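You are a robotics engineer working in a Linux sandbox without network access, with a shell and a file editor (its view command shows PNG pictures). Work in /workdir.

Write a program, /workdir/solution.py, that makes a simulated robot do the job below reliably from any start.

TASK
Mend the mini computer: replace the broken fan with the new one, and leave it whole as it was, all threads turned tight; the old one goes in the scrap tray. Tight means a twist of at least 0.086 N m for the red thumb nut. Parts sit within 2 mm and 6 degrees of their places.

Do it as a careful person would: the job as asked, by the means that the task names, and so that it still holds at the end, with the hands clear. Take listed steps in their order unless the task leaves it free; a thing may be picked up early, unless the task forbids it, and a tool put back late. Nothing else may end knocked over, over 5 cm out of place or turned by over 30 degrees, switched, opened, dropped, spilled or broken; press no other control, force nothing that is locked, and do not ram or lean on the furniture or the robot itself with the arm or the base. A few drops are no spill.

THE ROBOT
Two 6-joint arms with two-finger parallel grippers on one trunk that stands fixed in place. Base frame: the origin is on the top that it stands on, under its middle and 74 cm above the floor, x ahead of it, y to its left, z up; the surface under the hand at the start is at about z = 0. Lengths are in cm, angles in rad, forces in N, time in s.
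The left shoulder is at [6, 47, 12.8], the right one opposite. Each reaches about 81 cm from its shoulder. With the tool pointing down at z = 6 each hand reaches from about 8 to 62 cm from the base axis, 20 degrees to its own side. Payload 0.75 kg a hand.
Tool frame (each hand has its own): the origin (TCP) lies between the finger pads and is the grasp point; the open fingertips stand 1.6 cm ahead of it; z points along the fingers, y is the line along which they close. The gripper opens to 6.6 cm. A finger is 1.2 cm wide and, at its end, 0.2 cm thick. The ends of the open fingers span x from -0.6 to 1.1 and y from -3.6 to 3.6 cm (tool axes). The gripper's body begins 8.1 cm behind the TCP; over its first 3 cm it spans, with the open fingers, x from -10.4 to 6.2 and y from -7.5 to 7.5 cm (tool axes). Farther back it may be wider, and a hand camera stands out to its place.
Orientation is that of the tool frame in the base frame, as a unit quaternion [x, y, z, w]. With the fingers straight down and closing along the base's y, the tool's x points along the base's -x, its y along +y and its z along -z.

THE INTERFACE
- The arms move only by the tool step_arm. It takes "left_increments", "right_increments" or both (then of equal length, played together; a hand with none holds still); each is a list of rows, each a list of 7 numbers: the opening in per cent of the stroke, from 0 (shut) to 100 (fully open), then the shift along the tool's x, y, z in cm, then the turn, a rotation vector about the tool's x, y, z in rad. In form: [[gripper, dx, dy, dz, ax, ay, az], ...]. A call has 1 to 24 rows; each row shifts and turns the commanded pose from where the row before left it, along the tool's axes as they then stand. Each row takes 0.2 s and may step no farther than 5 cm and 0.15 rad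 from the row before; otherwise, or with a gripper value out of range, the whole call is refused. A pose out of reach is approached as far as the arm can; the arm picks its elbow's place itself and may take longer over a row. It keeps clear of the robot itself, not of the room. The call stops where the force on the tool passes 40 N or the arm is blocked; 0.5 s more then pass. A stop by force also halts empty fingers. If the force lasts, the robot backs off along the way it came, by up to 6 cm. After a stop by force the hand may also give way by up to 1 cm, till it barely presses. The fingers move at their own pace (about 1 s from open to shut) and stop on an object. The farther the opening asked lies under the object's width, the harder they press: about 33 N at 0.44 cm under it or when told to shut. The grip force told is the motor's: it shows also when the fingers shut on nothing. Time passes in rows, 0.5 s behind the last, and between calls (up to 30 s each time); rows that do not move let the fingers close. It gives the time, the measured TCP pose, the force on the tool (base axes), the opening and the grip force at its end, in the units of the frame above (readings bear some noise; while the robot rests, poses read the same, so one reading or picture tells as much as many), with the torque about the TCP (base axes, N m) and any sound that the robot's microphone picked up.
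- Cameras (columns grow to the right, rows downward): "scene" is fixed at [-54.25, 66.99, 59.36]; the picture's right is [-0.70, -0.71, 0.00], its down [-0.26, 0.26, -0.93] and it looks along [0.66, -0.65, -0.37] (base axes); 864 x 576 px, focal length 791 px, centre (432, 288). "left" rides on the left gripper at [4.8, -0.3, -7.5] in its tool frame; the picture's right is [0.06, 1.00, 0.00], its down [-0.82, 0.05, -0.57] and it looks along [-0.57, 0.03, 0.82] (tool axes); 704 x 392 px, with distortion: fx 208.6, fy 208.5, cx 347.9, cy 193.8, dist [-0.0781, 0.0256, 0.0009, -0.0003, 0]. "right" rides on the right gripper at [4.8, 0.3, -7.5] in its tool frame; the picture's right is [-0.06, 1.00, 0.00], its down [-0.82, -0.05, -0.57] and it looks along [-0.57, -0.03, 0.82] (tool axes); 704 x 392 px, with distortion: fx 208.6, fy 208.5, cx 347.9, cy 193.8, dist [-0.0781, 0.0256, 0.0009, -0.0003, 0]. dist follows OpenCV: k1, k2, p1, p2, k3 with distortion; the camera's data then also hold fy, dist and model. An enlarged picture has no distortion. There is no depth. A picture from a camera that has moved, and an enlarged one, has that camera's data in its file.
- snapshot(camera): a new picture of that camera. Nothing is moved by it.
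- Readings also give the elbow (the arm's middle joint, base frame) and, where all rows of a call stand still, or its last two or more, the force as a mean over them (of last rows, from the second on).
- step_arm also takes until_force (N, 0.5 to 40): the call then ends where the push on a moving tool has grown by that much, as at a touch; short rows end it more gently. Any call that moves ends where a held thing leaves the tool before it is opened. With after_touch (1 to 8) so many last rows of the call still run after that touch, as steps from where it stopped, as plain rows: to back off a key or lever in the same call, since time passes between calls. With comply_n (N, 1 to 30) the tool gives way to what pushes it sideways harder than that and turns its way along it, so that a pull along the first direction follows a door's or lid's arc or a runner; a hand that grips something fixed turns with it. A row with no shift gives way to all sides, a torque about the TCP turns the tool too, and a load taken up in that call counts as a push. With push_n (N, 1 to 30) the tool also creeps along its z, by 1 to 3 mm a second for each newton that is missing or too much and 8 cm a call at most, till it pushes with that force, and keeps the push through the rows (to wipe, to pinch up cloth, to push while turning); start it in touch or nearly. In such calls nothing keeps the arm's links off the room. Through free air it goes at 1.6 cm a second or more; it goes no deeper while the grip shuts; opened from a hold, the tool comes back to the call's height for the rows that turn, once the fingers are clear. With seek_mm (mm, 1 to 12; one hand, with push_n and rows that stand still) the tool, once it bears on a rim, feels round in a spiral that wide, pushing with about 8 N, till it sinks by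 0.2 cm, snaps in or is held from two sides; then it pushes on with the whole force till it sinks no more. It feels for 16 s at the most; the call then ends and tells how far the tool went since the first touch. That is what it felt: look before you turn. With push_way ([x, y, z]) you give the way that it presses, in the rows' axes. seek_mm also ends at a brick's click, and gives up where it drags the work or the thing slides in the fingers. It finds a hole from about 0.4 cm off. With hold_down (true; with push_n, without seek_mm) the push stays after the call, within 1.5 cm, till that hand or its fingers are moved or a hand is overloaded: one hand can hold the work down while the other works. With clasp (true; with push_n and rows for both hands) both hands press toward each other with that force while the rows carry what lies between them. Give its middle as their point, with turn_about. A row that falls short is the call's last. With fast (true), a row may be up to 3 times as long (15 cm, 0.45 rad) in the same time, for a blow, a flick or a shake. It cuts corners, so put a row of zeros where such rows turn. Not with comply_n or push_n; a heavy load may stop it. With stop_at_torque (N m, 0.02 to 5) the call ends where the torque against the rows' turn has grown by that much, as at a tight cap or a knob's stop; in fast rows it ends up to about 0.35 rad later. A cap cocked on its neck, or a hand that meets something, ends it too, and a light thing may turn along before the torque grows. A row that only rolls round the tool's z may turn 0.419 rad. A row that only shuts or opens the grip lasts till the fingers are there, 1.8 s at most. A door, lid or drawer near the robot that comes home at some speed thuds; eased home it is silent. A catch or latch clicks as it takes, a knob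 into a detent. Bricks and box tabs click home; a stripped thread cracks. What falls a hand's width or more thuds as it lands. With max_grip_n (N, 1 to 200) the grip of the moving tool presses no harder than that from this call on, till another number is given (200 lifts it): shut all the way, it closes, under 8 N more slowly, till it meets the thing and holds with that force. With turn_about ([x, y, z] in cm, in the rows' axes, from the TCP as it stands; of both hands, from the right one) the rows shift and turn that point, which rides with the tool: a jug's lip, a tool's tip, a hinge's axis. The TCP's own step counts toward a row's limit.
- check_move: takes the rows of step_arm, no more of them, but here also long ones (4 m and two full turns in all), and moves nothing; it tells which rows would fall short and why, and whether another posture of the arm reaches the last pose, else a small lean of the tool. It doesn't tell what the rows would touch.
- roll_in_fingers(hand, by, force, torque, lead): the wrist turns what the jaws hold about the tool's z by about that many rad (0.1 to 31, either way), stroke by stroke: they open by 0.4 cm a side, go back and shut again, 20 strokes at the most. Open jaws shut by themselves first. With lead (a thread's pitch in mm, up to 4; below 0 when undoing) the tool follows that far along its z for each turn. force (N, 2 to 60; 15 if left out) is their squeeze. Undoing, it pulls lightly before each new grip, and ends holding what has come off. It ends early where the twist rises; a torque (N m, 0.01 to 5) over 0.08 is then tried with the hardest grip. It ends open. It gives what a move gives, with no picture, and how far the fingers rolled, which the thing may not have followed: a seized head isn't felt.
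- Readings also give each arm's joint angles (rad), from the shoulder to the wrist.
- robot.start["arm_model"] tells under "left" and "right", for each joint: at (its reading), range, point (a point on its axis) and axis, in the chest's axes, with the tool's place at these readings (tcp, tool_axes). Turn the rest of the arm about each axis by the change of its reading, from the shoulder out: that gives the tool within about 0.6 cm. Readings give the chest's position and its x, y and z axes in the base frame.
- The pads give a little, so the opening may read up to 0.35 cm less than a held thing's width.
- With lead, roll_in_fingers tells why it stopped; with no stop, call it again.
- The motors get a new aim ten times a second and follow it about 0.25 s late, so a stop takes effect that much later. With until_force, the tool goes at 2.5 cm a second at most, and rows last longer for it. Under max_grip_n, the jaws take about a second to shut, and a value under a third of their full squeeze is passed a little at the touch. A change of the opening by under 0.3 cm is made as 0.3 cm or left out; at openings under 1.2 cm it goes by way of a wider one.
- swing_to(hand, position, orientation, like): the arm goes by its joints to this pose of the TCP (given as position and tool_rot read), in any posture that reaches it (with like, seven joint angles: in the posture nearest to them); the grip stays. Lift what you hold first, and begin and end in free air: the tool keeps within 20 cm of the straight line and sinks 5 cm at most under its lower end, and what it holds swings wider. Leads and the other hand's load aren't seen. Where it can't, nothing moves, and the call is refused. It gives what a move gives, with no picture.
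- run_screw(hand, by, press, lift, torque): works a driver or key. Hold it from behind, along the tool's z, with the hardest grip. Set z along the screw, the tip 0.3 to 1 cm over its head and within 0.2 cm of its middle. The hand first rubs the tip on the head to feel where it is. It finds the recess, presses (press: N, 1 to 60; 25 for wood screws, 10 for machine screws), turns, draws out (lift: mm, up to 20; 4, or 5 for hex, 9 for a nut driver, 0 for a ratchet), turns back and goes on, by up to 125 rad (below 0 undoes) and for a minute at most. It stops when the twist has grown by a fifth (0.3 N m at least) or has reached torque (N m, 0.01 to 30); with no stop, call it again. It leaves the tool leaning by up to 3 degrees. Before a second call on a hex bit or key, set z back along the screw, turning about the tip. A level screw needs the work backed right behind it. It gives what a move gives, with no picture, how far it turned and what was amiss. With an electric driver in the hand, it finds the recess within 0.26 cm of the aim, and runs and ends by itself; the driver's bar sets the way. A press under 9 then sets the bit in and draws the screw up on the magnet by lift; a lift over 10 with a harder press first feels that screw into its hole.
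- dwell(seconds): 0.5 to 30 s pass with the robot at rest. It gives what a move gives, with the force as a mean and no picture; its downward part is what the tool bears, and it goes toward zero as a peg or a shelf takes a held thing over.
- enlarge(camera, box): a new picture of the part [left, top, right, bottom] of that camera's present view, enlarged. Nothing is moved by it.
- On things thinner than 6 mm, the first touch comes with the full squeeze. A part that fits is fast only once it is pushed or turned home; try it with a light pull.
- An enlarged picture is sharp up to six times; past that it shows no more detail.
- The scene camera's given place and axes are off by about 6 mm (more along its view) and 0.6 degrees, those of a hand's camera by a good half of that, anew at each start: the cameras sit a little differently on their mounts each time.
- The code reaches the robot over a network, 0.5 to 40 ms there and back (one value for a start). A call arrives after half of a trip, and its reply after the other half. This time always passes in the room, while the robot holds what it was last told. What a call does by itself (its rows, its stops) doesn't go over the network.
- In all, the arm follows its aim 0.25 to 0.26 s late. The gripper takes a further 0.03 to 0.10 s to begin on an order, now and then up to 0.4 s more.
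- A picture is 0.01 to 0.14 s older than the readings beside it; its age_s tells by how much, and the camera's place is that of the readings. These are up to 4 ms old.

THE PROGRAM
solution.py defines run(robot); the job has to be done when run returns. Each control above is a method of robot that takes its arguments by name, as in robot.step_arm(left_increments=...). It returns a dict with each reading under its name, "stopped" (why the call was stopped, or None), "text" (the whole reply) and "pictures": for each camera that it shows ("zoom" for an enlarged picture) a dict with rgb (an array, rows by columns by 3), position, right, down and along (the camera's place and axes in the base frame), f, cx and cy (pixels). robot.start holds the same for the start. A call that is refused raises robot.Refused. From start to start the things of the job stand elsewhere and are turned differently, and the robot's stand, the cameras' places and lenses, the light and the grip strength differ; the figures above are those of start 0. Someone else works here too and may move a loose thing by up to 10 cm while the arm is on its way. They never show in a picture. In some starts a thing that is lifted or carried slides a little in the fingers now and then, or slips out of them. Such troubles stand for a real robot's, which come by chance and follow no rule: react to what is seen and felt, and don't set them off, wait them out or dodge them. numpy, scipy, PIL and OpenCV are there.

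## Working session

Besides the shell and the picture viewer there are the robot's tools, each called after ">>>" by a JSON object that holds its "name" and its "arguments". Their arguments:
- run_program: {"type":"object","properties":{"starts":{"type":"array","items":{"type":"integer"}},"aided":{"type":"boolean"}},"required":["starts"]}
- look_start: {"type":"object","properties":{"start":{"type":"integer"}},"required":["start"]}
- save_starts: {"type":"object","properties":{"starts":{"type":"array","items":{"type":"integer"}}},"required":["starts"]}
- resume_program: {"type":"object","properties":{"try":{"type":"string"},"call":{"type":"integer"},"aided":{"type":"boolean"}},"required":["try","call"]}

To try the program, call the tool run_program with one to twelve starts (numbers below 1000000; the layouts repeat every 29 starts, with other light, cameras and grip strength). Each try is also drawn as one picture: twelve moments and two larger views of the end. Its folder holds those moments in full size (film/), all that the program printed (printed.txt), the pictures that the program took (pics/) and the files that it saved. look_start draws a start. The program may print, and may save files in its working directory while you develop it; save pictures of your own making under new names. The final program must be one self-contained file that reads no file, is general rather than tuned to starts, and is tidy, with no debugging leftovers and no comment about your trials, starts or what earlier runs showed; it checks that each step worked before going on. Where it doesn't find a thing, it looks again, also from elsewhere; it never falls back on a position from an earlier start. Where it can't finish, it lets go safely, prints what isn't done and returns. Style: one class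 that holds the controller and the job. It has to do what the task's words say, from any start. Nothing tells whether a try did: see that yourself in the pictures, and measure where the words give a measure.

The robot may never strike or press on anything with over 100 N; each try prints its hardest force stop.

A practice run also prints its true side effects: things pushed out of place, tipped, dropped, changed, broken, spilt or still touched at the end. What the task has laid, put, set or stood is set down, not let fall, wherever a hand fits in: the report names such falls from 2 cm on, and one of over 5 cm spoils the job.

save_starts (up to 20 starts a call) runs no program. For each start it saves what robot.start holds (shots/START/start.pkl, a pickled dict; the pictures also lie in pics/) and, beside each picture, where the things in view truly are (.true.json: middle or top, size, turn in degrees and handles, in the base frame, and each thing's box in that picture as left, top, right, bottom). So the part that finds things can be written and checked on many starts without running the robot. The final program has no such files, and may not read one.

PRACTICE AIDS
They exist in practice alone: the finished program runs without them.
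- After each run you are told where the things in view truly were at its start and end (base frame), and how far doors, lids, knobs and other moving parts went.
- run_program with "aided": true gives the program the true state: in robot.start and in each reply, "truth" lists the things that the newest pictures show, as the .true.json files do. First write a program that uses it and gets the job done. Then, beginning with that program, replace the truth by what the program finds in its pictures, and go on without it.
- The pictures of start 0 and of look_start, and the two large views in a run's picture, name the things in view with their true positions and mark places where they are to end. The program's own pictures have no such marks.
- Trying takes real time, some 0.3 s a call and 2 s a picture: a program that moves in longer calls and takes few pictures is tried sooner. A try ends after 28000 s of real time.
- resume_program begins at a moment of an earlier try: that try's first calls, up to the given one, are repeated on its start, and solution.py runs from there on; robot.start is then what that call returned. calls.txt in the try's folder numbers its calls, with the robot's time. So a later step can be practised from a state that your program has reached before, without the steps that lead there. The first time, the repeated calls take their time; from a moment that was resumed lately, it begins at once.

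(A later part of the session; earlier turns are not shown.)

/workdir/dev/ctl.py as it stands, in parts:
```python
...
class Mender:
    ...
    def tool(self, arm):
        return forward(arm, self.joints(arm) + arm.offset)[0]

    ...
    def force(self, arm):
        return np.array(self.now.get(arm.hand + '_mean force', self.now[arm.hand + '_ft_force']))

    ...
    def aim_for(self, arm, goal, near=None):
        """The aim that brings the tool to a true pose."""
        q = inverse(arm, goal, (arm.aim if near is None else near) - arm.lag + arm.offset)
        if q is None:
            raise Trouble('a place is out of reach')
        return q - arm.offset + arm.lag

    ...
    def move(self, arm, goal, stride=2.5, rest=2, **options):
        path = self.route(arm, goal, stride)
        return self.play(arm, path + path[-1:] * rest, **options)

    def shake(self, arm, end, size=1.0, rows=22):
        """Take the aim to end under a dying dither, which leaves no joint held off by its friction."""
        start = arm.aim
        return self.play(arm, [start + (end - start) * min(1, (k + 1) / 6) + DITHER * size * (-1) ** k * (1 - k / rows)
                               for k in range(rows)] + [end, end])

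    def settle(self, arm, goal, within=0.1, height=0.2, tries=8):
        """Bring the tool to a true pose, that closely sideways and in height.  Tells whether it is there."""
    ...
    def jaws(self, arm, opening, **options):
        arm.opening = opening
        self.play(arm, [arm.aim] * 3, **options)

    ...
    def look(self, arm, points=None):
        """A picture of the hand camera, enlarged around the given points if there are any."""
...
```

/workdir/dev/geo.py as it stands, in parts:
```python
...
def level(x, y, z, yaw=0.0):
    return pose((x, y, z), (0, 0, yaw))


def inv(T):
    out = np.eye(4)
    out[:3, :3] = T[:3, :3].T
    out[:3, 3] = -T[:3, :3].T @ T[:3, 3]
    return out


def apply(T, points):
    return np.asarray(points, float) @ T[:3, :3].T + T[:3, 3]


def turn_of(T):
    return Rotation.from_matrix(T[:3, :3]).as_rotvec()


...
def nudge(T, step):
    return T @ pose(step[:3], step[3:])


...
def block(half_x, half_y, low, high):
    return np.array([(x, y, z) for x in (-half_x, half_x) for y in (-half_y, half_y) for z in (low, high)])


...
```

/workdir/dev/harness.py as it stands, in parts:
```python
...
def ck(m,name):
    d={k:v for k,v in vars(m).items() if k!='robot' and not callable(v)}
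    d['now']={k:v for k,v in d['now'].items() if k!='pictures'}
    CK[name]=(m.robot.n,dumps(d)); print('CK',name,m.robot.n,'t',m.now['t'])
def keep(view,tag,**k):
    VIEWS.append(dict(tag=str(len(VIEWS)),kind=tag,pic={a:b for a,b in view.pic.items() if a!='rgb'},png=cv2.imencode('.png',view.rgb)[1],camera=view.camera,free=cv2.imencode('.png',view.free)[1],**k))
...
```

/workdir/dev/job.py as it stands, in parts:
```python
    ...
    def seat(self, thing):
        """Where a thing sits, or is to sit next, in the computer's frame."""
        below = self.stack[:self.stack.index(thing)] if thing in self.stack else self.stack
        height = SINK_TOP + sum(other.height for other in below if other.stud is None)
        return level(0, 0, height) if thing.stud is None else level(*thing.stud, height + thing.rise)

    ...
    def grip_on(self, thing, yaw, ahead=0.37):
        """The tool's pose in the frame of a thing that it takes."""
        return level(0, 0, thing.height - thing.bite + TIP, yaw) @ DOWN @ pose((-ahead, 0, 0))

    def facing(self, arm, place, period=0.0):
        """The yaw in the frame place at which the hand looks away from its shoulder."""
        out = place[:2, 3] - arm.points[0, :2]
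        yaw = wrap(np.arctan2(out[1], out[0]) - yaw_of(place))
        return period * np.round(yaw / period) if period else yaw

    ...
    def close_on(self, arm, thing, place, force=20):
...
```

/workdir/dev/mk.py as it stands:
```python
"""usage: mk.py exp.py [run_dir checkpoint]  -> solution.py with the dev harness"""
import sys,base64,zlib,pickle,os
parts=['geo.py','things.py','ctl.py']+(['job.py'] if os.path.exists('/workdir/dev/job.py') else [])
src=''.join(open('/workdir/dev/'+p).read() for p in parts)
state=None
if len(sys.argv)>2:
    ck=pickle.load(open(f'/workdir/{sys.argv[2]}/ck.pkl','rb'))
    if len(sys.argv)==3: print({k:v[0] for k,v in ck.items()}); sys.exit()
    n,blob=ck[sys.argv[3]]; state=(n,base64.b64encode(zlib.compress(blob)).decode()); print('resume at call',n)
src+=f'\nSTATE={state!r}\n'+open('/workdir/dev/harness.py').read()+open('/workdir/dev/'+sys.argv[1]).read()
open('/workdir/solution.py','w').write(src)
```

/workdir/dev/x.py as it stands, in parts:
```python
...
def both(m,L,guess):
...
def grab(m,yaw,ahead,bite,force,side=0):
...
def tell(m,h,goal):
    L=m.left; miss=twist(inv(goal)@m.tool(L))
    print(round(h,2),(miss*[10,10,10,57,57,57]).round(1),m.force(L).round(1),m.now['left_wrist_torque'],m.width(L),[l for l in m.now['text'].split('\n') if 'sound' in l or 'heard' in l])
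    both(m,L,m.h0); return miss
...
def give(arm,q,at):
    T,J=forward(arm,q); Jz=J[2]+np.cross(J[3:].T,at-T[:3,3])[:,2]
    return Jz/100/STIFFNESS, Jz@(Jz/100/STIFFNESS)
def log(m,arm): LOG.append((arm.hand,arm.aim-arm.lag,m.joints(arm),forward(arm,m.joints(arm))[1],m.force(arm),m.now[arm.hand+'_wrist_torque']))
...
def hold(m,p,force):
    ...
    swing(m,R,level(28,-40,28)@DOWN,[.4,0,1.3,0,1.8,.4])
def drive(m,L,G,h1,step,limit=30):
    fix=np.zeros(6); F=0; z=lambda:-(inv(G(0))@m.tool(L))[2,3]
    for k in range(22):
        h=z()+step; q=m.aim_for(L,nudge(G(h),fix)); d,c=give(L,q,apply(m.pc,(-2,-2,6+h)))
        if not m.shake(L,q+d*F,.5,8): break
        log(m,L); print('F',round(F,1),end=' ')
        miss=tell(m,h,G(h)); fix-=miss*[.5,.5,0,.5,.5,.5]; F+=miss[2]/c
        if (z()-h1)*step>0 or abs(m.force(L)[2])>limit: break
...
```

```bash
cd /workdir; ls runs; for r in 021_start1 022_start1 023_start1 024_start1; do echo "=== $r"; cut -c1-260 runs/$r/printed.txt | tail -70; done
```

```text
003_start1
004_start1
005_start1
006_start1
007_start13
008_start13
009_start13
010_start13
010_start6
010_start9
011_start13
011_start6
011_start9
012_start13
012_start6
013_start13
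013_start6
014_start6
015_start13
016_start13
017_start13
018_start13
019_start13
020_start1
020_start9
021_start1
022_start1
023_start1
024_start1
=== 021_start1
 pc 0 1.0 [22.981 14.601  7.821] [-41.985   0.066]
  settle 3 [-0.4  0.4  0.5 -0.  -0.   0.2]
 pc 1 1.0 [22.961 14.586  7.806] [-42.195   0.26 ]
  settle 1 [0.3 0.1 0.3 0.  0.  0.1]
  shut 4.91 11.9 [ 0.148 -0.139  0.001]
      2 1.0 1.0 fan/pc [ 0.3  0.1 -0.1 -0.  -0.3  0. ] fan/grip [ 0.1 -0.1  0.1 -0.1 -0.2  0.2] pc [-0.  -0.2  0.2 -0.   0.   0. ] studs [np.float64(0.0), np.float64(-0.2)]
0.4 [ 0.2  0.1  3.8  0.1 -0.4 -0.1] [ 0.2 -2.3 -6.2] [-0.03, -0.1, 0.01] 4.91 []
      3 1.0 1.0 fan/pc [ 0.1  0.   0.4  0.2 -1.   0.3] fan/grip [ 0.2 -0.1 -0.   0.1 -1.4  0.2] pc [-0.  -0.2  0.1 -0.   0.   0.1] studs [np.float64(0.8), np.float64(-0.1)]
0.8 [-0.3  0.   6.6  0.3 -1.   0.2] [-0.4 -0.9 -6.3] [0.08, -0.08, 0.0] 4.91 []
      4 1.0 1.0 fan/pc [-0.5  0.   1.3  0.7 -2.7  0.2] fan/grip [ 0.3 -0.1 -0.3  0.4 -3.6  0.1] pc [-0.  -0.1  0.  -0.   0.  -0.1] studs [np.float64(2.5), np.float64(0.1)]
1.2 [-0.7  0.7  9.4  0.5 -1.5 -0. ] [ 0.6 -1.  -9.7] [0.15, -0.09, -0.02] 4.91 []
      5 1.0 1.0 fan/pc [-0.7 -0.2  2.3  1.3 -4.5 -0.2] fan/grip [ 0.5 -0.1 -0.6  0.7 -6.1  0.1] pc [ 0.1 -0.6 -0.2 -0.1 -0.1  0.3] studs [np.float64(4.3), np.float64(0.3)]
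1.6 [-1.1  0.5 10.7  0.6 -2.   0.1] [ -1.9   2.7 -13.9] [-0.01, -0.06, -0.05] 4.91 []
      6 1.0 0.99 fan/pc [-1.3  0.5  3.3  1.9 -5.4 -0.3] fan/grip [ 0.5 -0.1 -1.2  1.1 -7.5  0. ] pc [ 0.  -1.2  0.9 -0.2 -0.   0.3] studs [np.float64(5.9), np.float64(0.8)]
2.0 [-0.   0.9 12.2  0.6 -2.3  0.2] [ -0.7   0.9 -13.8] [0.1, 0.06, 0.0] 4.91 []
      7 1.0 1.0 fan/pc [-0.3  1.2  3.5  2.1 -5.2 -0.2] fan/grip [ 0.5 -0.1 -1.2  1.  -7.5  0. ] pc [ 0.  -2.7  3.2 -0.5 -0.1  0. ] studs [np.float64(6.2), np.float64(1.0)]
=== 022_start1
 pc 0 0.97 [22.964 14.625  7.824] [-42.077   0.168]
  settle 2 [0.5 0.8 0.7 0.  0.1 0. ]
 pc 1 0.98 [22.932 14.658  7.818] [-42.085   0.253]
  settle 2 [-0.3 -0.5  0.4  0.1 -0.  -0.1]
  shut 4.91 32.7 [-0.158  0.28   0.097]
      2 1.0 0.97 fan/pc [-0.1 -0.2 -0.1  0.1  0.1 -0.1] fan/grip [-0.2  0.1 -0.   0.   0.3 -0.1] pc [-0.  -0.1 -0.1 -0.   0.1  0. ] studs [-0.1, -0.0]
0.4 [ 1.8  0.3  4.2 -0.3  0.4  0. ] [ 1.1 -3.1 -4.1] [0.14, -0.17, 0.08] 4.91 []
      3 0.97 1.0 fan/pc [-2.4  0.2  0.2  0.4  0.2  0.7] fan/grip [-0.2  0.1  0.1  0.1 -0.2 -0.1] pc [-0.   0.3  0.   0.1  0.1 -0.9] studs [0.3, 0.1]
0.8 [ 3.1  0.3  7.7 -0.3  0.9  0.4] [-0.1 -1.5 -8.1] [0.06, -0.29, -0.05] 4.91 []
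      4 0.97 1.0 fan/pc [-1.7 -0.6  0.3  1.3  0.3  0.6] fan/grip [-0.2  0.1  0.2  0.1 -0.5 -0.1] pc [-2.3  0.   0.3 -0.7  0.2 -1.2] studs [0.7, -0.0]
1.2 [ 1.4 -0.2 10.4 -0.1  0.8 -0.2] [ 0.8 -2.1 -9.7] [0.1, -0.16, 0.07] 4.91 []
      5 1.0 1.0 fan/pc [-0.3 -0.2  0.7  1.4  0.2 -0.2] fan/grip [-0.2  0.   0.2  0.1 -0.5 -0.1] pc [-1.9 -1.1  1.3 -1.1  0.1  0.2] studs [1.1, 0.3]
1.6 [ 1.2  1.5 11.2 -0.5  0.5  0.1] [  1.2  -1.7 -12.8] [0.08, -0.18, -0.01] 4.91 []
      6 1.0 0.98 fan/pc [ 0.7  1.   2.   1.8 -1.   0.1] fan/grip [-0.2  0.1  0.2  0.1 -0.5 -0.1] pc [-3.6 -0.6  3.3 -1.1  1.  -0.4] studs [3.0, 1.0]
2.0 [ 1.2  0.9 12.  -0.2  0.3  0.1] [  2.1  -3.2 -11.8] [0.18, -0.2, -0.02] 4.91 []
      7 1.0 0.98 fan/pc [-0.1 -0.1  3.   3.3 -2.8 -0.2] fan/grip [-0.2  0.1  0.2  0.1 -0.5 -0. ] pc [-4.5 -2.1  5.7 -2.9  2.6 -0.1] studs [5.1, 0.9]
2.4 [ 1.4  0.4 12.3  0.1  0.3  0. ] [  0.7  -2.1 -12.8] [0.23, -0.12, 0.08] 4.91 []
      8 0.57 0.95 fan/pc [-2.4 -2.  15.8 -0.  -1.4  1.7] fan/grip [-0.2  0.1  0.2  0.1 -0.5 -0.1] pc [-1.   2.6 -3.7  0.1  1.2 -1.9] studs [16.3, 15.3]
2.8 [ 0.7  0.8 14.1  0.   0.4 -0.3] [  0.3  -1.3 -15.8] [0.11, -0.08, -0.02] 4.91 []
      9 0.56 0.92 fan/pc [-1.9 -2.1 16.9 -0.1 -1.1  2. ] fan/grip [-0.2  0.   0.2  0.2 -0.4 -0. ] pc [-0.8  3.5 -2.5  0.4  1.1 -1.9] studs [17.2, 16.5]
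3.2 [ 0.6  0.4 15.5 -0.1  0.3  0. ] [  1.7  -1.6 -15.3] [0.21, -0.04, -0.05] 4.91 []
      10 0.53 0.98 fan/pc [-1.5 -1.5 14.7  0.3 -1.7  1.7] fan/grip [-0.2  0.   0.1  0.1 -0.4 -0.1] pc [-1.6  2.   2.2 -0.   1.6 -1.8] studs [15.4, 14.0]
3.6 [ 0.8  0.3 16.2 -0.3  0.5 -0. ] [  0.8  -2.3 -16.1] [0.21, 0.05, -0.01] 4.91 []
      11 0.51 0.93 fan/pc [-1.9 -2.2 15.8  0.3 -1.3  1.9] fan/grip [-0.2  0.   0.1  0.1 -0.3 -0. ] pc [-1.5  2.7  4.3  0.2  1.6 -2. ] studs [16.4, 15.3]
3.98 [-0.5 -0.7 15.4  0.1 -0.1  0.1] [  0.2  -2.1 -15.2] [0.1, 0.0, -0.07] 4.91 []
      12 0.5 0.95 fan/pc [-1.5 -2.  16.5 -0.1 -1.1  2. ] fan/grip [-0.1  0.   0.   0.1 -0.3 -0.1] pc [ 0.6  1.5  8.4  0.2  0.8 -2.3] studs [16.9, 16.2]
4.38 [ 1.  -0.5 15.3  0.  -0.1 -0.1] [  1.1  -1.  -15.3] [0.14, -0.05, 0.01] 4.91 []
      13 0.04 0.93 fan/pc [-1.5  0.2 38.7  0.4 -0.1 -0.2] fan/grip [-0.2  0.   0.1  0.1 -0.1 -0. ] pc [ 0.1 -1.  -9.7 -0.2 -0.1  0.1] studs [38.9, 38.6]
4.78 [ 0.2  1.1 15.6 -0.1  0.1  0. ] [ -0.6   0.7 -15.8] [0.09, 0.03, -0.07] 4.91 []
      14 0.04 0.95 fan/pc [-0.7 -0.1 39.   0.1  0.1 -0.2] fan/grip [-0.2  0.   0.   0.1 -0.1 -0.1] pc [ 0.   1.6 -6.5  0.2 -0.   0. ] studs [39.0, 39.0]
5.18 [-0.9  0.1 15.5  0.2 -0.1 -0.2] [  0.5  -1.5 -15.4] [0.26, 0.02, -0.01] 4.91 []
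      15 0.06 0.95 fan/pc [ 0.7  0.2 38.5 -0.1 -0.3  0.2] fan/grip [-0.2  0.  -0.   0.1  0.  -0. ] pc [-0.6  0.1 -1.8  0.1  0.2 -0.1] studs [38.6, 38.4]
5.58 [-0.2 -1.  16.6 -0.1  0.2  0. ] [  0.5  -1.7 -15.6] [0.1, -0.06, 0.0] 4.91 []
      16 0.18 0.97 fan/pc [-1.7  0.  40.  -0.6  1.6  0.5] fan/grip [-0.2  0.  -0.   0.1  0.1 -0.1] pc [ 3.8  0.4 -0.3  0.8 -1.3 -0.7] studs [39.3, 40.8]
5.93 [-0.3  0.6 15.6 -0.1 -0.1  0.1] [  1.5  -1.4 -15. ] [0.21, 0.07, -0.04] 4.91 []
      17 0.13 0.94 fan/pc [ 0.1 -1.7 46.2  2.5 -0.2 -2.5] fan/grip [-0.2  0.  -0.   0.1  0.1 -0. ] pc [-0.8 -1.8 -2.  -2.2  0.3  2.3] studs [47.1, 45.2]
6.33 [ 0.5 -0.3 16.6 -0.   0.2 -0. ] [  1.8  -2.5 -14.4] [0.22, -0.02, 0.0] 4.91 []
      18 0.15 0.96 fan/pc [-0.  -2.9 48.2 -0.4 -0.5 -0. ] fan/grip [-0.2  0.1 -0.1  0.1  0.2 -0.1] pc [-2.6  3.8 -1.2  0.6  0.9 -0.1] studs [48.2, 48.2]
=== 023_start1
 pc 0 1.0 [22.955 14.581  7.831] [-41.964   0.129]
  settle 2 [-0.3  0.2  0.7  0.2 -0.  -0.2]
 pc 1 0.98 [22.915 14.6    7.815] [-41.997   0.234]
  settle 4 [-0.1  0.3  0.5  0.  -0.2 -0.1]
  shut 4.88 32.6 [ 0.276 -0.173  0.06 ]
      2 1.0 0.92 fan/pc [-0.1 -0.1 -0.  -0.1 -0.1 -0. ] fan/grip [-0.1  0.3  0.1 -0.1  0.  -0.2] pc [-0.2 -0.1  0.1 -0.2  0.  -0. ] studs [-0.1, -0.0]
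CUT None ['right hand out of reach, approached as far as the arm can: row 2 (row 2: joint 4, 6 at its end (1 is at the shoulder); short by 1.0 cm and 0.07 rad)']
CUT None ['right hand out of reach, approached as far as the arm can: row 2 (row 2: joint 4, 6 at its end (1 is at the shoulder); short by 2.3 cm and 0.087 rad)']
CUT None ['right hand out of reach, approached as far as the arm can: row 2 (row 2: joint 4, 6 at its end (1 is at the shoulder); short by 2.3 cm and 0.087 rad)']
CUT None ['right hand out of reach, approached as far as the arm can: row 2 (row 2: joint 4, 6 at its end (1 is at the shoulder); short by 1.7 cm and 0.087 rad)']
CUT None ['right hand out of reach, approached as far as the arm can: row 2 (row 2: joint 4, 6 at its end (1 is at the shoulder); short by 1.7 cm and 0.087 rad)']
CUT None ['right hand out of reach, approached as far as the arm can: row 2 (row 2: joint 4, 6 at its end (1 is at the shoulder); short by 1.7 cm and 0.087 rad)']
CUT None ['right hand out of reach, approached as far as the arm can: row 2 (row 2: joint 4, 6 at its end (1 is at the shoulder); short by 1.7 cm and 0.087 rad)']
CUT None ['right hand out of reach, approached as far as the arm can: row 2 (row 2: joint 4, 6 at its end (1 is at the shoulder); short by 1.7 cm and 0.087 rad)']
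  settle 8 [ -0.9  13.1  14.6  -1.7  -1.8 -10. ]
CUT None ['right hand out of reach, approached as far as the arm can: row 1 (row 1: joint 4, 6 at its end (1 is at the shoulder); short by 0.1 cm and 0.14 rad)']
touch | t: 528.5 | right_position: [18.02, 11.57, 6.37] | right_tool_rot: [-0.601, 0.626, 0.286, 0.406] | right_ft_force: [1.4, 3.2, -1.4] | right_wrist_torque: [0.05, 0.0, 0.0] | right_gripper_width: 0.0 | right_finger_force: 26.0 | right_joint angles: [1.363
[-17.1  12.4   3.9  -1.4  -1.7  -9.5] [18.02 11.57  6.37]
push | t: 533.1 | right_position: [18.45, 13.62, 5.74] | right_tool_rot: [-0.578, 0.595, 0.325, 0.454] | right_ft_force: [-0.7, -4.3, 26.9] | right_mean force: [-0.86, -2.54, 16.74] | right_still pressing with: 25 | right_wrist_torque: [0.09, -0.04, -0.06] | r
[-22.8  12.7  25.   -1.5 -10.   -9.7] [18.45 13.62  5.74]
push | t: 537.6 | right_position: [18.63, 13.86, 5.74] | right_tool_rot: [-0.574, 0.593, 0.329, 0.46] | right_ft_force: [-2.1, -5.0, 29.7] | right_mean force: [-1.47, -4.83, 28.53] | right_still pressing with: 25 | right_wrist_torque: [0.09, 0.0, -0.08] | righ
[-24.3  11.5  27.3  -1.4 -10.9  -9.5] [18.63 13.86  5.74]
      3 1.0 1.0 fan/pc [-0.1 -0.1  0.1  0.  -0.3  0. ] fan/grip [-0.1  0.3  0.1 -0.1 -0.  -0.1] pc [-0.2 -0.1 -0.  -0.1  0.1 -0.1] studs [0.2, -0.0]
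0.5 [-0.   0.3  5.4  0.1 -0.  -0.3] [-0.1 -2.5 -8.8] [-0.33, -0.37, 0.16] 4.88 []
      4 1.0 0.99 fan/pc [-0.3  0.1  0.1 -0.1 -0.2  0.2] fan/grip [-0.   0.2  0.2 -0.1 -0.1 -0.1] pc [-0.2 -0.1  0.1 -0.1  0.  -0. ] studs [0.1, 0.1]
     right [-2.7 -4.3 29.6] [18.65 13.89  5.74]
1.0 [-0.1  0.5  9.7 -0.4 -0.1 -0.2] [  2.1  -6.2 -11.8] [-0.21, -0.38, 0.19] 4.88 []
      5 1.0 1.0 fan/pc [-0.6  0.3  0.9  0.1  0.4  0.1] fan/grip [-0.   0.3  0.1  0.  -0.  -0.1] pc [-0.  -0.1 -0.1 -0.2  0.  -0.1] studs [0.8, 1.0]
     right [-0.7 -3.9 29.7] [18.67 13.92  5.72]
1.5 [-0.2  0.6 12.5 -0.7 -0.2  0. ] [  3.3  -7.7 -19.2] [-0.07, -0.25, 0.1] 4.88 []
      6 1.0 1.0 fan/pc [-0.7  0.3  2.8  0.1  0.4 -0.1] fan/grip [-0.1  0.2  0.1 -0.  -0.3 -0. ] pc [-0.1 -0.1  0.2 -0.1  0.  -0. ] studs [2.7, 2.9]
     right [-2.1 -2.7 29.6] [18.69 13.94  5.73]
2.0 [ 0.1  0.4 16.6 -0.8 -0.3  0.2] [  3.6  -6.6 -21.2] [-0.35, -0.54, 0.09] 4.88 []
      7 1.0 0.99 fan/pc [-0.5  0.   4.   0.3  0.4 -0.2] fan/grip [-0.1  0.2  0.   0.  -0.3 -0. ] pc [-0.1 -0.1 -0.  -0.1  0.  -0.1] studs [4.0, 4.0]
     right [-2.  -2.8 29. ] [18.72 13.96  5.72]
2.5 [-0.4  0.4 19.7 -0.7 -0.5  0.2] [  4.8 -10.7 -20.3] [-0.02, -0.26, 0.01] 4.88 []
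      8 1.0 1.0 fan/pc [-0.6  0.6  6.   0.6  0.2 -0.2] fan/grip [-0.   0.2 -0.1  0.1 -0.5  0.1] pc [ 0.1 -0.1 -0.2 -0.1 -0.  -0. ] studs [6.1, 5.8]
     right [-1.5 -2.2 30.1] [18.74 13.99  5.74]
3.0 [-0.3  0.5 18.7 -0.5 -0.2 -0.1] [  3.5  -8.3 -20.5] [-0.21, -0.55, 0.05] 4.88 []
      9 1.0 0.99 fan/pc [-0.5  0.3 11.7  0.2 -0.1  0.2] fan/grip [-0.1  0.2 -0.   0.1 -0.5  0.1] pc [-0.2 -0.1  0.  -0.2  0.  -0.1] studs [11.8, 11.6]
     right [-0.9 -3.3 28.5] [18.75 14.01  5.74]
3.5 [-0.2  0.4 19.6 -0.3  0.1  0.1] [  3.1  -7.3 -20.4] [-0.23, -0.53, 0.04] 4.88 []
      10 1.0 0.99 fan/pc [-0.5  0.3 15.9  0.1 -0.2 -0.1] fan/grip [-0.1  0.2 -0.   0.1 -0.6  0.1] pc [ 0.  -0.3 -0.1 -0.2 -0.   0. ] studs [16.0, 15.8]
     right [-0.7 -2.8 28.8] [18.77 14.03  5.74]
4.0 [-0.3  0.5 19.7 -0.2 -0.1 -0.1] [  4.1  -8.6 -20.1] [-0.25, -0.52, 0.04] 4.88 []
      11 1.0 1.0 fan/pc [-0.6  0.4 20.8  0.3 -0.4  0. ] fan/grip [-0.1  0.2 -0.   0.2 -0.6  0. ] pc [-0.2 -0.2 -0.1 -0.1  0.1  0. ] studs [21.0, 20.6]
     right [-0.6 -2.5 28.9] [18.78 14.04  5.74]
=== 024_start1
 pc 0 0.99 [22.941 14.583  7.833] [-41.992   0.099]
  settle 2 [-0.2  0.5  0.3  0.2 -0.2  0.1]
 pc 1 0.97 [22.913 14.609  7.82 ] [-42.028   0.222]
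  settle 3 [-0.6  0.2  0.5 -0.2 -0.1 -0.1]
  shut 4.88 32.6 [ 0.043 -0.515 -0.109]
      2 1.0 0.94 fan/pc [ 0.1 -0.2  0.  -0.1 -0.1 -0. ] fan/grip [-0.  -0.1  0.1 -0.1  0.1 -0.1] pc [ 0.1 -0.   0.2 -0.1 -0.  -0.1] studs [0.1, 0.0]
swing [ 1.358  0.125  1.957 -0.002 -0.021  0.003]
swung | t: 503.8 | right_position: [17.46, 5.08, 17.17] | right_tool_rot: [-0.538, 0.673, 0.319, 0.394] | right_ft_force: [0.5, 0.4, 1.9] | right_wrist_torque: [-0.1, 0.01, 0.0] | right_gripper_width: 0.08 | right_finger_force: 0.1 | right_joint angles: [1.354
  settle 6 [ 2.3  0.2 -0.3 -0.   0.3  0.1]
touch [-9.1  0.2 -1.7 -0.  -1.5  0.1] [-0.03 -1.8   4.38]
give [ 0.    -0.002 -0.002  0.    -0.005 -0.   ] 0.3029479486490856
5 [-0.06  0.33  0.88] [-0.3 -1.4 -0.3] [-0.66 -0.97 10.41] [ 1.358  0.523  1.8   -0.021 -0.287 -0.011]
10 [0.11 0.26 0.87] [ 0.2 -0.9  0.4] [-0.35 -1.68 16.11] [ 1.358  0.521  1.797  0.012 -0.275  0.01 ]
15 [0.03 0.24 0.88] [ 0.  -0.6 -0.1] [-0.51 -1.31 21.83] [ 1.359  0.519  1.796  0.006 -0.266  0.012]
20 [-0.01  0.14  0.86] [ 0.1 -0.  -0.2] [-1.15 -1.56 28.5 ] [ 1.36   0.516  1.795  0.015 -0.251  0.022]
25 [0.13 0.06 0.84] [0.4 0.4 0.2] [ 0.27 -0.86 34.37] [ 1.359  0.514  1.793  0.034 -0.24   0.034]
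      3 1.0 0.99 fan/pc [-0.  -0.1  0.2 -0.1 -0.4  0.2] fan/grip [-0.  -0.1  0.1  0.1  0.1  0. ] pc [ 0.1 -0.1  0.1 -0.1 -0.  -0. ] studs [0.3, 0.1]
F 0 0.42 [-0.6 -0.2  4.6 -0.1  0.1 -0.1] [-0.3 -1.4 -7.8] [-0.25, -0.38, 0.03] 4.88 []
      4 1.0 0.99 fan/pc [-0.  -0.2  0.1  0.1 -0.1  0.1] fan/grip [-0.  -0.1  0.1  0.1  0.1 -0. ] pc [ 0.2 -0.1  0.1 -0.1 -0.1 -0.1] studs [0.2, 0.1]
F 6.1 0.41 [-0.5 -0.2  4.5 -0.2 -0.2 -0.1] [  1.5  -3.7 -11.7] [-0.25, -0.4, 0.01] 4.88 []
      5 1.0 1.0 fan/pc [ 0.1 -0.2  0.2  0.4 -0.   0. ] fan/grip [-0.  -0.1  0.1  0.2  0.   0. ] pc [ 0.1 -0.1  0.1 -0.1 -0.  -0. ] studs [0.4, 0.1]
F 12.0 0.41 [-0.5  0.1  4.  -0.3 -0.2 -0.1] [  2.6  -3.1 -13.3] [-0.17, -0.38, 0.07] 4.88 []
      6 1.0 1.0 fan/pc [-0.2 -0.2  1.1  0.5  0.1 -0. ] fan/grip [-0.  -0.1  0.1  0.2  0.   0. ] pc [ 0.  -0.1 -0.3 -0.1 -0.  -0. ] studs [1.2, 0.9]
F 17.2 0.46 [-0.5 -0.   4.  -0.3 -0.3  0.2] [  2.   -2.6 -15.6] [-0.23, -0.44, -0.07] 4.88 []
      7 1.0 1.0 fan/pc [-0.1 -0.2  1.6  0.5  0.  -0.3] fan/grip [-0.  -0.1  0.1  0.2 -0.  -0. ] pc [ 0.1 -0.  -0.3 -0.1 -0.  -0. ] studs [1.8, 1.4]
F 22.5 0.51 [-0.6  0.1  2.7 -0.2 -0.3  0.2] [  1.9  -3.5 -19.5] [-0.2, -0.4, -0.01] 4.88 []
      8 1.0 1.0 fan/pc [-0.1 -0.1  3.1 -0.1 -0.2 -0.3] fan/grip [-0.  -0.1 -0.1 -0.4 -0.  -0. ] pc [-0.1 -0.1 -0.2 -0.1  0.  -0. ] studs [3.1, 3.1]
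F 26.1 0.69 [-0.8 -0.1  1.2  0.  -0.1  0.2] [  1.5  -2.  -20.3] [-0.17, -0.53, -0.05] 4.88 []
      9 1.0 1.0 fan/pc [ 0.2  0.   6.2 -0.6 -0.4 -0.3] fan/grip [-0.  -0.1 -0.2 -0.8 -0.1 -0. ] pc [-0.2 -0.  -0.1 -0.1  0.  -0. ] studs [6.1, 6.3]
F 27.7 1.02 [-0.6 -0.1  0.   0.  -0.1  0.2] [  1.8  -1.8 -21.6] [-0.16, -0.51, -0.03] 4.88 []
      10 1.0 0.99 fan/pc [ 0.1 -0.2 10.5 -0.6 -0.4 -0.2] fan/grip [-0.  -0.1 -0.2 -0.7 -0.1 -0. ] pc [-0.1 -0.1  0.  -0.1  0.  -0.1] studs [10.4, 10.6]
F 27.7 1.47 [-0.5 -0.1 -0.5 -0.1 -0.1  0.1] [  1.   -0.2 -21.3] [-0.14, -0.5, -0.1] 4.88 []
      11 1.0 0.99 fan/pc [-0.  -0.2 15.5 -0.5 -0.5 -0.1] fan/grip [-0.1 -0.1 -0.2 -0.7 -0.1  0.1] pc [-0.2 -0.1  0.  -0.1  0.2 -0.1] studs [15.5, 15.5]
F 27.1 1.96 [-0.5 -0.3  0.1  0.1 -0.  -0. ] [  1.3  -0.6 -20.7] [-0.14, -0.5, -0.09] 4.88 []
      12 1.0 0.97 fan/pc [ 0.  -0.2 20.  -0.6 -0.6 -0.1] fan/grip [-0.  -0.1 -0.2 -0.6 -0.1  0. ] pc [ 0.  -0.2 -0.1 -0.1  0.2  0. ] studs [20.0, 20.0]
F 27.2 2.4 [-1.  -0.3 -2.7  0.4  0.3 -0.2] [  2.7  -0.4 -19.9] [0.06, 0.26, -0.08] 4.88 []
      13 1.0 0.98 fan/pc [ 0.1  0.1 25.4 -6.7 -0.4  0.3] fan/grip [-0.1 -0.2 -2.1 -6.4  0.3  0.2] pc [ 0.  -0.1 -0.2 -0.   0.1 -0. ] studs [23.2, 27.7]
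F 23.7 3.13 [-2.2  1.3  2.8 -0.2  0.1 -0.9] [  2.1  -0.9 -24.3] [0.07, 0.18, 0.08] 4.88 []
      14 1.0 1.0 fan/pc [-0.3  0.5 26.4 -7.2  0.3 -0.5] fan/grip [-0.1 -0.2 -2.1 -6.5  0.4  0.1] pc [-1.3  1.6  0.5  0.5  0.   1.4] studs [23.9, 29.1]
F 27.3 3.29 [-1.4  1.3  2.7 -0.4  0.1 -0.7] [  2.   -0.8 -27.8] [0.15, 0.13, 0.25] 4.88 []
      15 1.0 0.98 fan/pc [-0.4  0.6 27.7 -7.9  0.6 -0.6] fan/grip [-0.1 -0.2 -2.1 -6.6  0.4  0.2] pc [-1.3  1.7  1.   1.2  0.1  1.4] studs [24.9, 30.8]
F 30.7 3.48 [ 0.5  1.3  1.6 -0.4 -0.  -0.4] [  1.2   0.4 -28.1] [0.19, 0.2, 0.3] 4.88 []
      16 1.0 0.98 fan/pc [-0.4  0.9 29.4 -9.   0.7 -0.8] fan/grip [-0.1 -0.2 -2.2 -6.6  0.5  0.2] pc [-1.3  1.3  2.1  2.3  0.   1.3] studs [26.2, 32.8]
F 32.8 3.76 [ 1.1  1.   2.2 -0.5 -0.  -0.1] [  1.5  -1.1 -23.5] [0.09, 0.27, 0.22] 4.88 []
      17 1.0 0.97 fan/pc [ -0.3   1.2  31.  -10.1   0.8  -1. ] fan/grip [-0.1 -0.3 -2.4 -7.2  0.6  0.2] pc [-1.3  1.4  2.6  2.9  0.2  1.3] studs [27.3, 34.9]
F 35.6 3.99 [ 1.8  1.5  1.3 -0.4 -0.1  0.6] [  0.4   0.2 -24.3] [0.18, 0.26, -0.01] 4.88 []
      18 1.0 0.98 fan/pc [ -0.4   1.9  33.  -12.1   1.   -2. ] fan/grip [-0.2 -0.3 -2.8 -8.3  0.8  0.2] pc [-1.3  1.6  3.4  3.8  0.1  1.5] studs [28.7, 37.7]
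F 37.3 4.31 [ 2.4  1.5 -1.1 -0.2  0.1  0.8] [  0.2   1.  -23.3] [0.19, 0.26, 0.01] 4.88 []
      19 1.0 0.98 fan/pc [ -0.5   2.9  36.1 -16.3   1.3  -2.4] fan/grip [ -0.2  -0.5  -4.  -11.4   1.4   0.1] pc [-1.4  1.6  4.6  4.8  0.2  1.5] studs [30.5, 42.4]
swing [ 0.308 -0.408  1.802  0.     1.748 -0.303]
swung | t: 601.9 | right_position: [27.98, -39.91, 27.22] | right_tool_rot: [-0.004, 1.0, -0.003, -0.013] | right_ft_force: [-0.5, 0.0, -2.8] | right_wrist_torque: [0.07, -0.04, 0.05] | right_gripper_width: 0.08 | right_finger_force: 0.0 | right_joint angles: 
CK out 243 t 601.9
  tracking 0.5555555555555556
Traceback (most recent call last):
  File "solution.py", line 790, in run
    try: exp(m)
         ~~~^^^
  File "solution.py", line 875, in exp
    m.see_load(L,m.see_computer(L))
                 ~~~~~~~~~~~~~~^^^
  File "solution.py", line 577, in see_computer
    raise Trouble('the computer is not to be seen')
<run_path>.Trouble: the computer is not to be seen
```

```bash
cd /workdir
python3 - <<'E'
s=open('dev/x12.py').read()
s=s[:s.index('def drive')]
s+='''
def drive(m,L,G,h1,step,limit=30,at=(-2,-2),F=0,n=22):
    fix=np.zeros(6); z=lambda:-(inv(G(0))@m.tool(L))[2,3]
    for k in range(n):
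        h=z()+step; q=m.aim_for(L,nudge(G(h),fix)); d,c=give(L,q,apply(m.pc,(*at,6+h)))
        if not m.shake(L,q+d*F,.5,8): break
        log(m,L); print('F',round(F,1),end=' ')
        miss=tell(m,h,G(h)); fix-=miss*[.5,.5,0,.5,.5,.5]; F+=miss[2]/c
        if (z()-h1)*step>0 or abs(m.force(L)[2])>limit: break
        if abs(turn_of(inv(m.h0)@L.hold)[:2]).max()>.05: print('PIVOT'); break
    return F,z()
def unload(m,L,G,h):
    m.shake(L,m.aim_for(L,G(h)),.5,8); m.settle(L,G(h),.1,.1,3); tell(m,h,G(h))
def exp(m):
    L=m.left; R=m.right
    grip=grab(m,np.pi/2,-1.2,1.1,200)
    hold(m,(-1.5,-4.5),25)
    both(m,L,m.h0)
    G=lambda h:m.pc@level(0,0,h)@grip
    F,h=drive(m,L,G,1.0,.45,F=10)
    unload(m,L,G,h); m.h=h; m.grip=grip; ck(m,'mid')
    print('down'); F,h=drive(m,L,G,h-.4,-.3,F=-5)
    unload(m,L,G,h)
    print('open'); m.jaws(L,6.6); both(m,L,m.h0); m.robot.dwell(seconds=5); both(m,L,m.h0)
    keep(m.look(L,apply(m.pc,block(3,3,5,9))),'x')
'''
open('dev/x13.py','w').write(s)
E
cat dev/both.py dev/x13.py > dev/x.py; python3 dev/mk.py x.py runs/020_start1 fa
```

```text
resume at call 176
```

>>> {"name": "resume_program", "arguments": {"try": "runs/020_start1", "call": 176, "aided": true}}

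```text
start 1: the program ran to its end; ended at 597 s after 63 calls; force stops 0; side effects: mc base is still touched; picture: runs/025_start1/film.png
truly, at the start (base frame, cm): mini computer middle [22.3, 14.4, 4.4], turned -45.0 degrees; new fan middle [40.8, 3.9, 0.8], turned 122.0 degrees; dust filter middle [22.3, 14.4, 7.0], turned -45.0 degrees; finger guard middle [22.3, 14.4, 7.5], turned -45.0 degrees; red thumb nut middle [19.4, 14.4, 8.3], turned -45.0 degrees; red thumb nut middle [25.1, 14.4, 8.3], turned -45.0 degrees; broken fan middle [22.3, 14.4, 5.9], turned -45.0 degrees; scrap tray top [27.5, -17.3, 0.4], turned -58.0 degrees; scrap tray middle [27.5, -17.3, 1.4], turned -58.0 degrees
truly, at the end (base frame, cm): mini computer middle [22.3, 14.7, 4.4], turned -43.0 degrees; new fan middle [40.8, 3.9, 0.8], turned 122.0 degrees; dust filter middle [29.0, 32.8, 0.3], turned -43.0 degrees; finger guard middle [18.9, 30.9, 0.3], turned -43.0 degrees; red thumb nut middle [6.6, 26.9, 0.6], turned -71.0 degrees; red thumb nut middle [4.6, 21.0, 0.6], turned -82.0 degrees; broken fan middle [22.3, 14.6, 6.8], turned -43.0 degrees; scrap tray top [27.5, -17.3, 0.4], turned -58.0 degrees; scrap tray middle [27.5, -17.3, 1.4], turned -58.0 degrees; leaflet middle [57.6, 9.4, 13.3], turned -91.0 degrees
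[-0.22, -0.37, -0.06] 4.88 []
      8 1.0 0.99 fan/pc [-0.   0.1  9.6  0.1  0.1 -0.1] fan/grip [-0.2 -0.4 -0.2 -0.1 -0.3  0.1] pc [ 0.3 -0.2 -0.1 -0.2 -0.1 -0. ] studs [9.7, 9.6]
F 27.0 1.42 [-0.5  0.1  0.6  0.  -0.2 -0.1] [  1.7  -3.6 -20.2] [-0.23, -0.41, -0.03] 4.88 []
      9 1.0 0.97 fan/pc [-0.1  0.2 13.7  0.2 -0.   0.2] fan/grip [-0.2 -0.4 -0.2 -0.1 -0.3  0.1] pc [ 0.   0.1 -0.3 -0.1 -0.1 -0. ] studs [13.8, 13.7]
  settle 1 [-0.4  0.1 -0.4  0.  -0.1  0. ]
1.36 [-0.4  0.1 -0.4  0.  -0.1  0. ] [ 0.5 -3.9 -0.1] [0.05, 0.07, 0.02] 4.88 []
      10 1.0 0.98 fan/pc [-0.3  0.  14.1  0.1 -0.1  0.2] fan/grip [-0.2 -0.4 -0.2 -0.1 -0.3  0.1] pc [ 0.   0.  -0.2 -0.2  0.  -0.1] studs [14.2, 14.0]
CK mid 221 t 568.7
down
F -5 1.1 [-0.4  0.1 -3.   0.2  0.1 -0. ] [ 0.1 -0.1 10.7] [0.22, 0.31, -0.02] 4.88 []
      11 1.0 0.99 fan/pc [-0.1 -0.  14.  -0.1 -0.2  0.1] fan/grip [-0.2 -0.4 -0.2 -0.1 -0.3  0.1] pc [ 0.1  0.1 -0.2 -0.1 -0.1 -0. ] studs [14.1, 14.0]
F -9.0 1.11 [-0.4  0.  -3.   0.1  0.2 -0. ] [ 0.5 -0.4 13.7] [0.2, 0.37, -0.04] 4.88 []
      12 1.0 0.99 fan/pc [-0.1  0.  14.  -0.2 -0.2  0.2] fan/grip [-0.2 -0.4 -0.2 -0.1 -0.3  0.1] pc [-0.1 -0.1 -0.1 -0.2  0.  -0.1] studs [14.0, 14.0]
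F -12.9 1.11 [-0.4  0.  -2.8  0.   0.2 -0.4] [ 1.   2.7 15.6] [0.14, 0.39, 0.06] 4.88 []
      13 1.0 0.99 fan/pc [-0.2 -0.  13.8 -0.2 -0.1  0.5] fan/grip [-0.1 -0.4 -0.1 -0.2 -0.3  0.1] pc [-0.  -0.  -0.1 -0.2  0.  -0. ] studs [13.8, 13.8]
F -16.6 1.09 [ 0.1 -0.2  0.1 -0.3 -0.1 -0.3] [ 0.8 -0.3 16. ] [0.18, 0.43, 0.07] 4.88 []
      14 1.0 0.99 fan/pc [-0.1 -0.3 10.6  0.1  0.2  0.4] fan/grip [-0.2 -0.4 -0.2 -0.2 -0.3  0.1] pc [ 0.1 -0.3  0.  -0.2 -0.1 -0. ] studs [10.5, 10.6]
F -16.4 0.78 [-0.2 -0.2 -0.9  0.2  0.1 -0.2] [ 0.3 -0.5 15.7] [0.19, 0.42, 0.09] 4.88 []
      15 1.0 1.0 fan/pc [-0.  -0.1  8.4 -0.2 -0.2  0.3] fan/grip [-0.2 -0.4 -0.1 -0.2 -0.3  0.1] pc [ 0.1 -0.1  0.1 -0.1 -0.  -0. ] studs [8.5, 8.4]
  settle 1 [-0.2 -0.3  0.2 -0.   0.1  0.3]
0.87 [-0.2 -0.3  0.2 -0.   0.1  0.3] [ 0.2 -2.  -2.7] [-0.09, -0.03, 0.0] 4.88 []
      16 1.0 1.0 fan/pc [ 0.  -0.1  8.2 -0.1  0.  -0.2] fan/grip [-0.2 -0.4 -0.2 -0.2 -0.3  0. ] pc [ 0.2 -0.1  0.1 -0.2 -0.1 -0. ] studs [8.2, 8.3]
open
      17 1.0 1.0 fan/pc [ 0.1 -0.3  8.2 -0.1  0.  -0.2] fan/grip [-0.1 -0.3 -0.1 -0.2 -0.3  0.1] pc [ 0.1  0.1  0.  -0.2 -0.1 -0. ] studs [8.2, 8.3]
      18 1.0 0.99 fan/pc [ 0.1 -0.2  8.2 -0.2  0.1 -0.1] fan/grip [ 0.2 -0.4 -0.1 -0.3 -0.2  0.1] pc [ 0.4  0.   0.  -0.1 -0.1 -0.1] studs [8.1, 8.3]
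```

```bash
cd /workdir
python3 - <<'E'
s=open('dev/x13.py').read()
s=s[:s.index('def exp')]
s+='''
def exp(m):
    L=m.left; R=m.right; grip=m.grip
    G=lambda h:m.pc@level(0,0,h)@grip
    F,h=drive(m,L,G,1.7,.2,F=24)
    F,h=drive(m,L,G,4.2,.08,F=F,n=40)
    unload(m,L,G,h); m.h=h; ck(m,'piv')
    print('open'); m.jaws(L,6.6); both(m,L,m.h0); m.robot.dwell(seconds=2); both(m,L,m.h0)
    keep(m.look(L,apply(m.pc,block(3,3,5,9))),'x')
'''
open('dev/x14.py','w').write(s)
E
cat dev/both.py dev/x14.py > dev/x.py; python3 dev/mk.py x.py runs/025_start1 mid
```

```text
resume at call 221
```

>>> {"name": "resume_program", "arguments": {"try": "runs/025_start1", "call": 221, "aided": true}}

```text
start 1: the program ran to its end; ended at 594 s after 18 calls; force stops 0; side effects: mc base is still touched; picture: runs/026_start1/film.png
truly, at the start (base frame, cm): mini computer middle [22.3, 14.4, 4.4], turned -45.0 degrees; new fan middle [40.8, 3.9, 0.8], turned 122.0 degrees; dust filter middle [22.3, 14.4, 7.0], turned -45.0 degrees; finger guard middle [22.3, 14.4, 7.5], turned -45.0 degrees; red thumb nut middle [19.4, 14.4, 8.3], turned -45.0 degrees; red thumb nut middle [25.1, 14.4, 8.3], turned -45.0 degrees; broken fan middle [22.3, 14.4, 5.9], turned -45.0 degrees; scrap tray top [27.5, -17.3, 0.4], turned -58.0 degrees; scrap tray middle [27.5, -17.3, 1.4], turned -58.0 degrees
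truly, at the end (base frame, cm): mini computer middle [22.3, 14.7, 4.4], turned -43.0 degrees; new fan middle [40.8, 3.9, 0.8], turned 122.0 degrees; dust filter middle [29.0, 32.8, 0.3], turned -43.0 degrees; finger guard middle [18.9, 30.9, 0.3], turned -43.0 degrees; red thumb nut middle [6.6, 26.9, 0.6], turned -71.0 degrees; red thumb nut middle [4.6, 21.0, 0.6], turned -82.0 degrees; broken fan middle [22.3, 14.7, 8.2], turned -43.0 degrees; scrap tray top [27.5, -17.3, 0.4], turned -58.0 degrees; scrap tray middle [27.5, -17.3, 1.4], turned -58.0 degrees; leaflet middle [57.6, 9.4, 13.3], turned -91.0 degrees
F 24 1.6 [-0.3  0.1  0.3 -0.2 -0.1  0.2] [  1.4  -1.5 -19.8] [-0.28, -0.37, -0.03] 4.88 []
      0 1.0 0.98 fan/pc [-0.2  0.1 16.   0.2  0.2  0. ] fan/grip [-0.1 -0.3 -0.2 -0.1 -0.3  0.1] pc [ 0.1 -0.1 -0.4 -0.2 -0.1 -0. ] studs [16.0, 15.9]
F 24.4 1.77 [-0.3  0.   0.6 -0.2 -0.2  0.2] [  2.2  -2.4 -21.2] [-0.18, -0.48, -0.01] 4.88 []
      1 1.0 0.98 fan/pc [-0.2 -0.  17.1  0.3  0.1 -0.2] fan/grip [-0.2 -0.4 -0.2 -0.1 -0.3  0.1] pc [ 0.2 -0.  -0.2 -0.1 -0.1  0.1] studs [17.2, 17.1]
F 25.2 1.79 [-0.5 -0.2 -0.6 -0.3 -0.2  0.3] [  0.9  -1.7 -19.9] [-0.21, -0.48, 0.04] 4.88 []
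      2 1.0 0.99 fan/pc [-0.3 -0.1 18.7  0.3  0.2 -0.3] fan/grip [-0.2 -0.4 -0.2 -0.1 -0.4  0.1] pc [ 0.4  0.2 -0.3 -0.2 -0.   0. ] studs [18.7, 18.7]
F 24.4 1.93 [-0.4 -0.3 -0.8 -0.2 -0.2  0.3] [  1.7  -2.7 -20.6] [-0.21, -0.47, -0.01] 4.88 []
      3 1.0 0.99 fan/pc [-0.1 -0.1 19.9 -0.1  0.1 -0.2] fan/grip [-0.2 -0.4 -0.3 -0.6 -0.4  0.1] pc [ 0.4  0.1 -0.1 -0.2 -0.1  0.1] studs [19.8, 19.9]
F 23.4 2.09 [-0.6 -0.5 -2.3  0.   0.3 -0.2] [  1.9  -1.8 -14. ] [-0.1, 0.16, 0.0] 4.88 []
      4 1.0 0.99 fan/pc [-0.1 -0.  22.  -3.5  0.1  0.3] fan/grip [-0.1 -0.5 -1.2 -3.5 -0.2  0. ] pc [ 0.5 -0.  -0.1 -0.2 -0.1 -0. ] studs [20.8, 23.2]
PIVOT
  settle 1 [-0.7  0.2 -0.3 -0.   0.   0.1]
2.32 [-0.7  0.2 -0.3 -0.   0.   0.1] [ 1.1 -1.9 -1. ] [0.07, 0.01, -0.04] 4.88 []
      5 1.0 0.99 fan/pc [-0.2  0.2 22.2 -3.9  0.2 -0.2] fan/grip [-0.1 -0.5 -1.5 -4.1 -0.2 -0.1] pc [ 0.1  0.  -0.3 -0.2 -0.1 -0. ] studs [20.8, 23.7]
CK piv 234 t 589.5
open
      6 1.0 0.99 fan/pc [-0.2  0.2 22.2 -4.   0.2 -0.1] fan/grip [-0.5 -0.3 -1.5 -4.1 -0.  -0. ] pc [ 0.1 -0.2 -0.2 -0.2 -0.1 -0. ] studs [20.7, 23.7]
      7 1.0 0.99 fan/pc [-0.2  0.2 22.2 -4.   0.2 -0.1] fan/grip [-0.3 -0.4 -1.4 -4.  -0.  -0. ] pc [ 0.3 -0.2 -0.1 -0.2 -0.1 -0. ] studs [20.7, 23.7]
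```

```bash
cd /workdir; cut -c1-230 runs/026_start1/printed.txt | sed 's/pc \[[^]]*\] studs/studs/' | tail -70
```

```text
F 24 1.6 [-0.3  0.1  0.3 -0.2 -0.1  0.2] [  1.4  -1.5 -19.8] [-0.28, -0.37, -0.03] 4.88 []
      0 1.0 0.98 fan/pc [-0.2  0.1 16.   0.2  0.2  0. ] fan/grip [-0.1 -0.3 -0.2 -0.1 -0.3  0.1] studs [16.0, 15.9]
F 24.4 1.77 [-0.3  0.   0.6 -0.2 -0.2  0.2] [  2.2  -2.4 -21.2] [-0.18, -0.48, -0.01] 4.88 []
      1 1.0 0.98 fan/pc [-0.2 -0.  17.1  0.3  0.1 -0.2] fan/grip [-0.2 -0.4 -0.2 -0.1 -0.3  0.1] studs [17.2, 17.1]
F 25.2 1.79 [-0.5 -0.2 -0.6 -0.3 -0.2  0.3] [  0.9  -1.7 -19.9] [-0.21, -0.48, 0.04] 4.88 []
      2 1.0 0.99 fan/pc [-0.3 -0.1 18.7  0.3  0.2 -0.3] fan/grip [-0.2 -0.4 -0.2 -0.1 -0.4  0.1] studs [18.7, 18.7]
F 24.4 1.93 [-0.4 -0.3 -0.8 -0.2 -0.2  0.3] [  1.7  -2.7 -20.6] [-0.21, -0.47, -0.01] 4.88 []
      3 1.0 0.99 fan/pc [-0.1 -0.1 19.9 -0.1  0.1 -0.2] fan/grip [-0.2 -0.4 -0.3 -0.6 -0.4  0.1] studs [19.8, 19.9]
F 23.4 2.09 [-0.6 -0.5 -2.3  0.   0.3 -0.2] [  1.9  -1.8 -14. ] [-0.1, 0.16, 0.0] 4.88 []
      4 1.0 0.99 fan/pc [-0.1 -0.  22.  -3.5  0.1  0.3] fan/grip [-0.1 -0.5 -1.2 -3.5 -0.2  0. ] studs [20.8, 23.2]
PIVOT
  settle 1 [-0.7  0.2 -0.3 -0.   0.   0.1]
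2.32 [-0.7  0.2 -0.3 -0.   0.   0.1] [ 1.1 -1.9 -1. ] [0.07, 0.01, -0.04] 4.88 []
      5 1.0 0.99 fan/pc [-0.2  0.2 22.2 -3.9  0.2 -0.2] fan/grip [-0.1 -0.5 -1.5 -4.1 -0.2 -0.1] studs [20.8, 23.7]
CK piv 234 t 589.5
open
      6 1.0 0.99 fan/pc [-0.2  0.2 22.2 -4.   0.2 -0.1] fan/grip [-0.5 -0.3 -1.5 -4.1 -0.  -0. ] studs [20.7, 23.7]
      7 1.0 0.99 fan/pc [-0.2  0.2 22.2 -4.   0.2 -0.1] fan/grip [-0.3 -0.4 -1.4 -4.  -0.  -0. ] studs [20.7, 23.7]
```

```bash
cd /workdir
python3 - <<'E'
s=open('dev/x13.py').read()
s=s[:s.index('def exp')]
s+='''
def regrip(m,h,ahead,bite):
    L=m.left; fan=m.tool(L)@L.hold; m.jaws(L,6.6); m.old_fan.bite=bite
    grip=m.seat(m.old_fan)@m.grip_on(m.old_fan,m.facing(L,m.pc,np.pi/2)+np.pi/2,ahead)
    G=lambda h:m.pc@level(0,0,h)@grip
    m.move(L,G(h),.3); m.settle(L,G(h),.1,.1,10); m.close_on(L,m.old_fan,fan,200); both(m,L,L.hold); m.h0=L.hold.copy(); return G
def exp(m):
    L=m.left; R=m.right
    G=regrip(m,2.1,1.9,1.4)
    F,h=drive(m,L,G,4.2,.15,F=5,n=30,at=(2,2))
    unload(m,L,G,h); m.h=h; ck(m,'piv2')
    print('open'); m.jaws(L,6.6); both(m,L,m.h0); m.robot.dwell(seconds=2); both(m,L,m.h0)
    keep(m.look(L,apply(m.pc,block(3,3,5,9))),'x')
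'''
s=s.replace('>.05: print','>.1: print')
open('dev/x14.py','w').write(s)
E
cat dev/both.py dev/x14.py > dev/x.py; python3 dev/mk.py x.py runs/026_start1 piv
```

```text
resume at call 234
```

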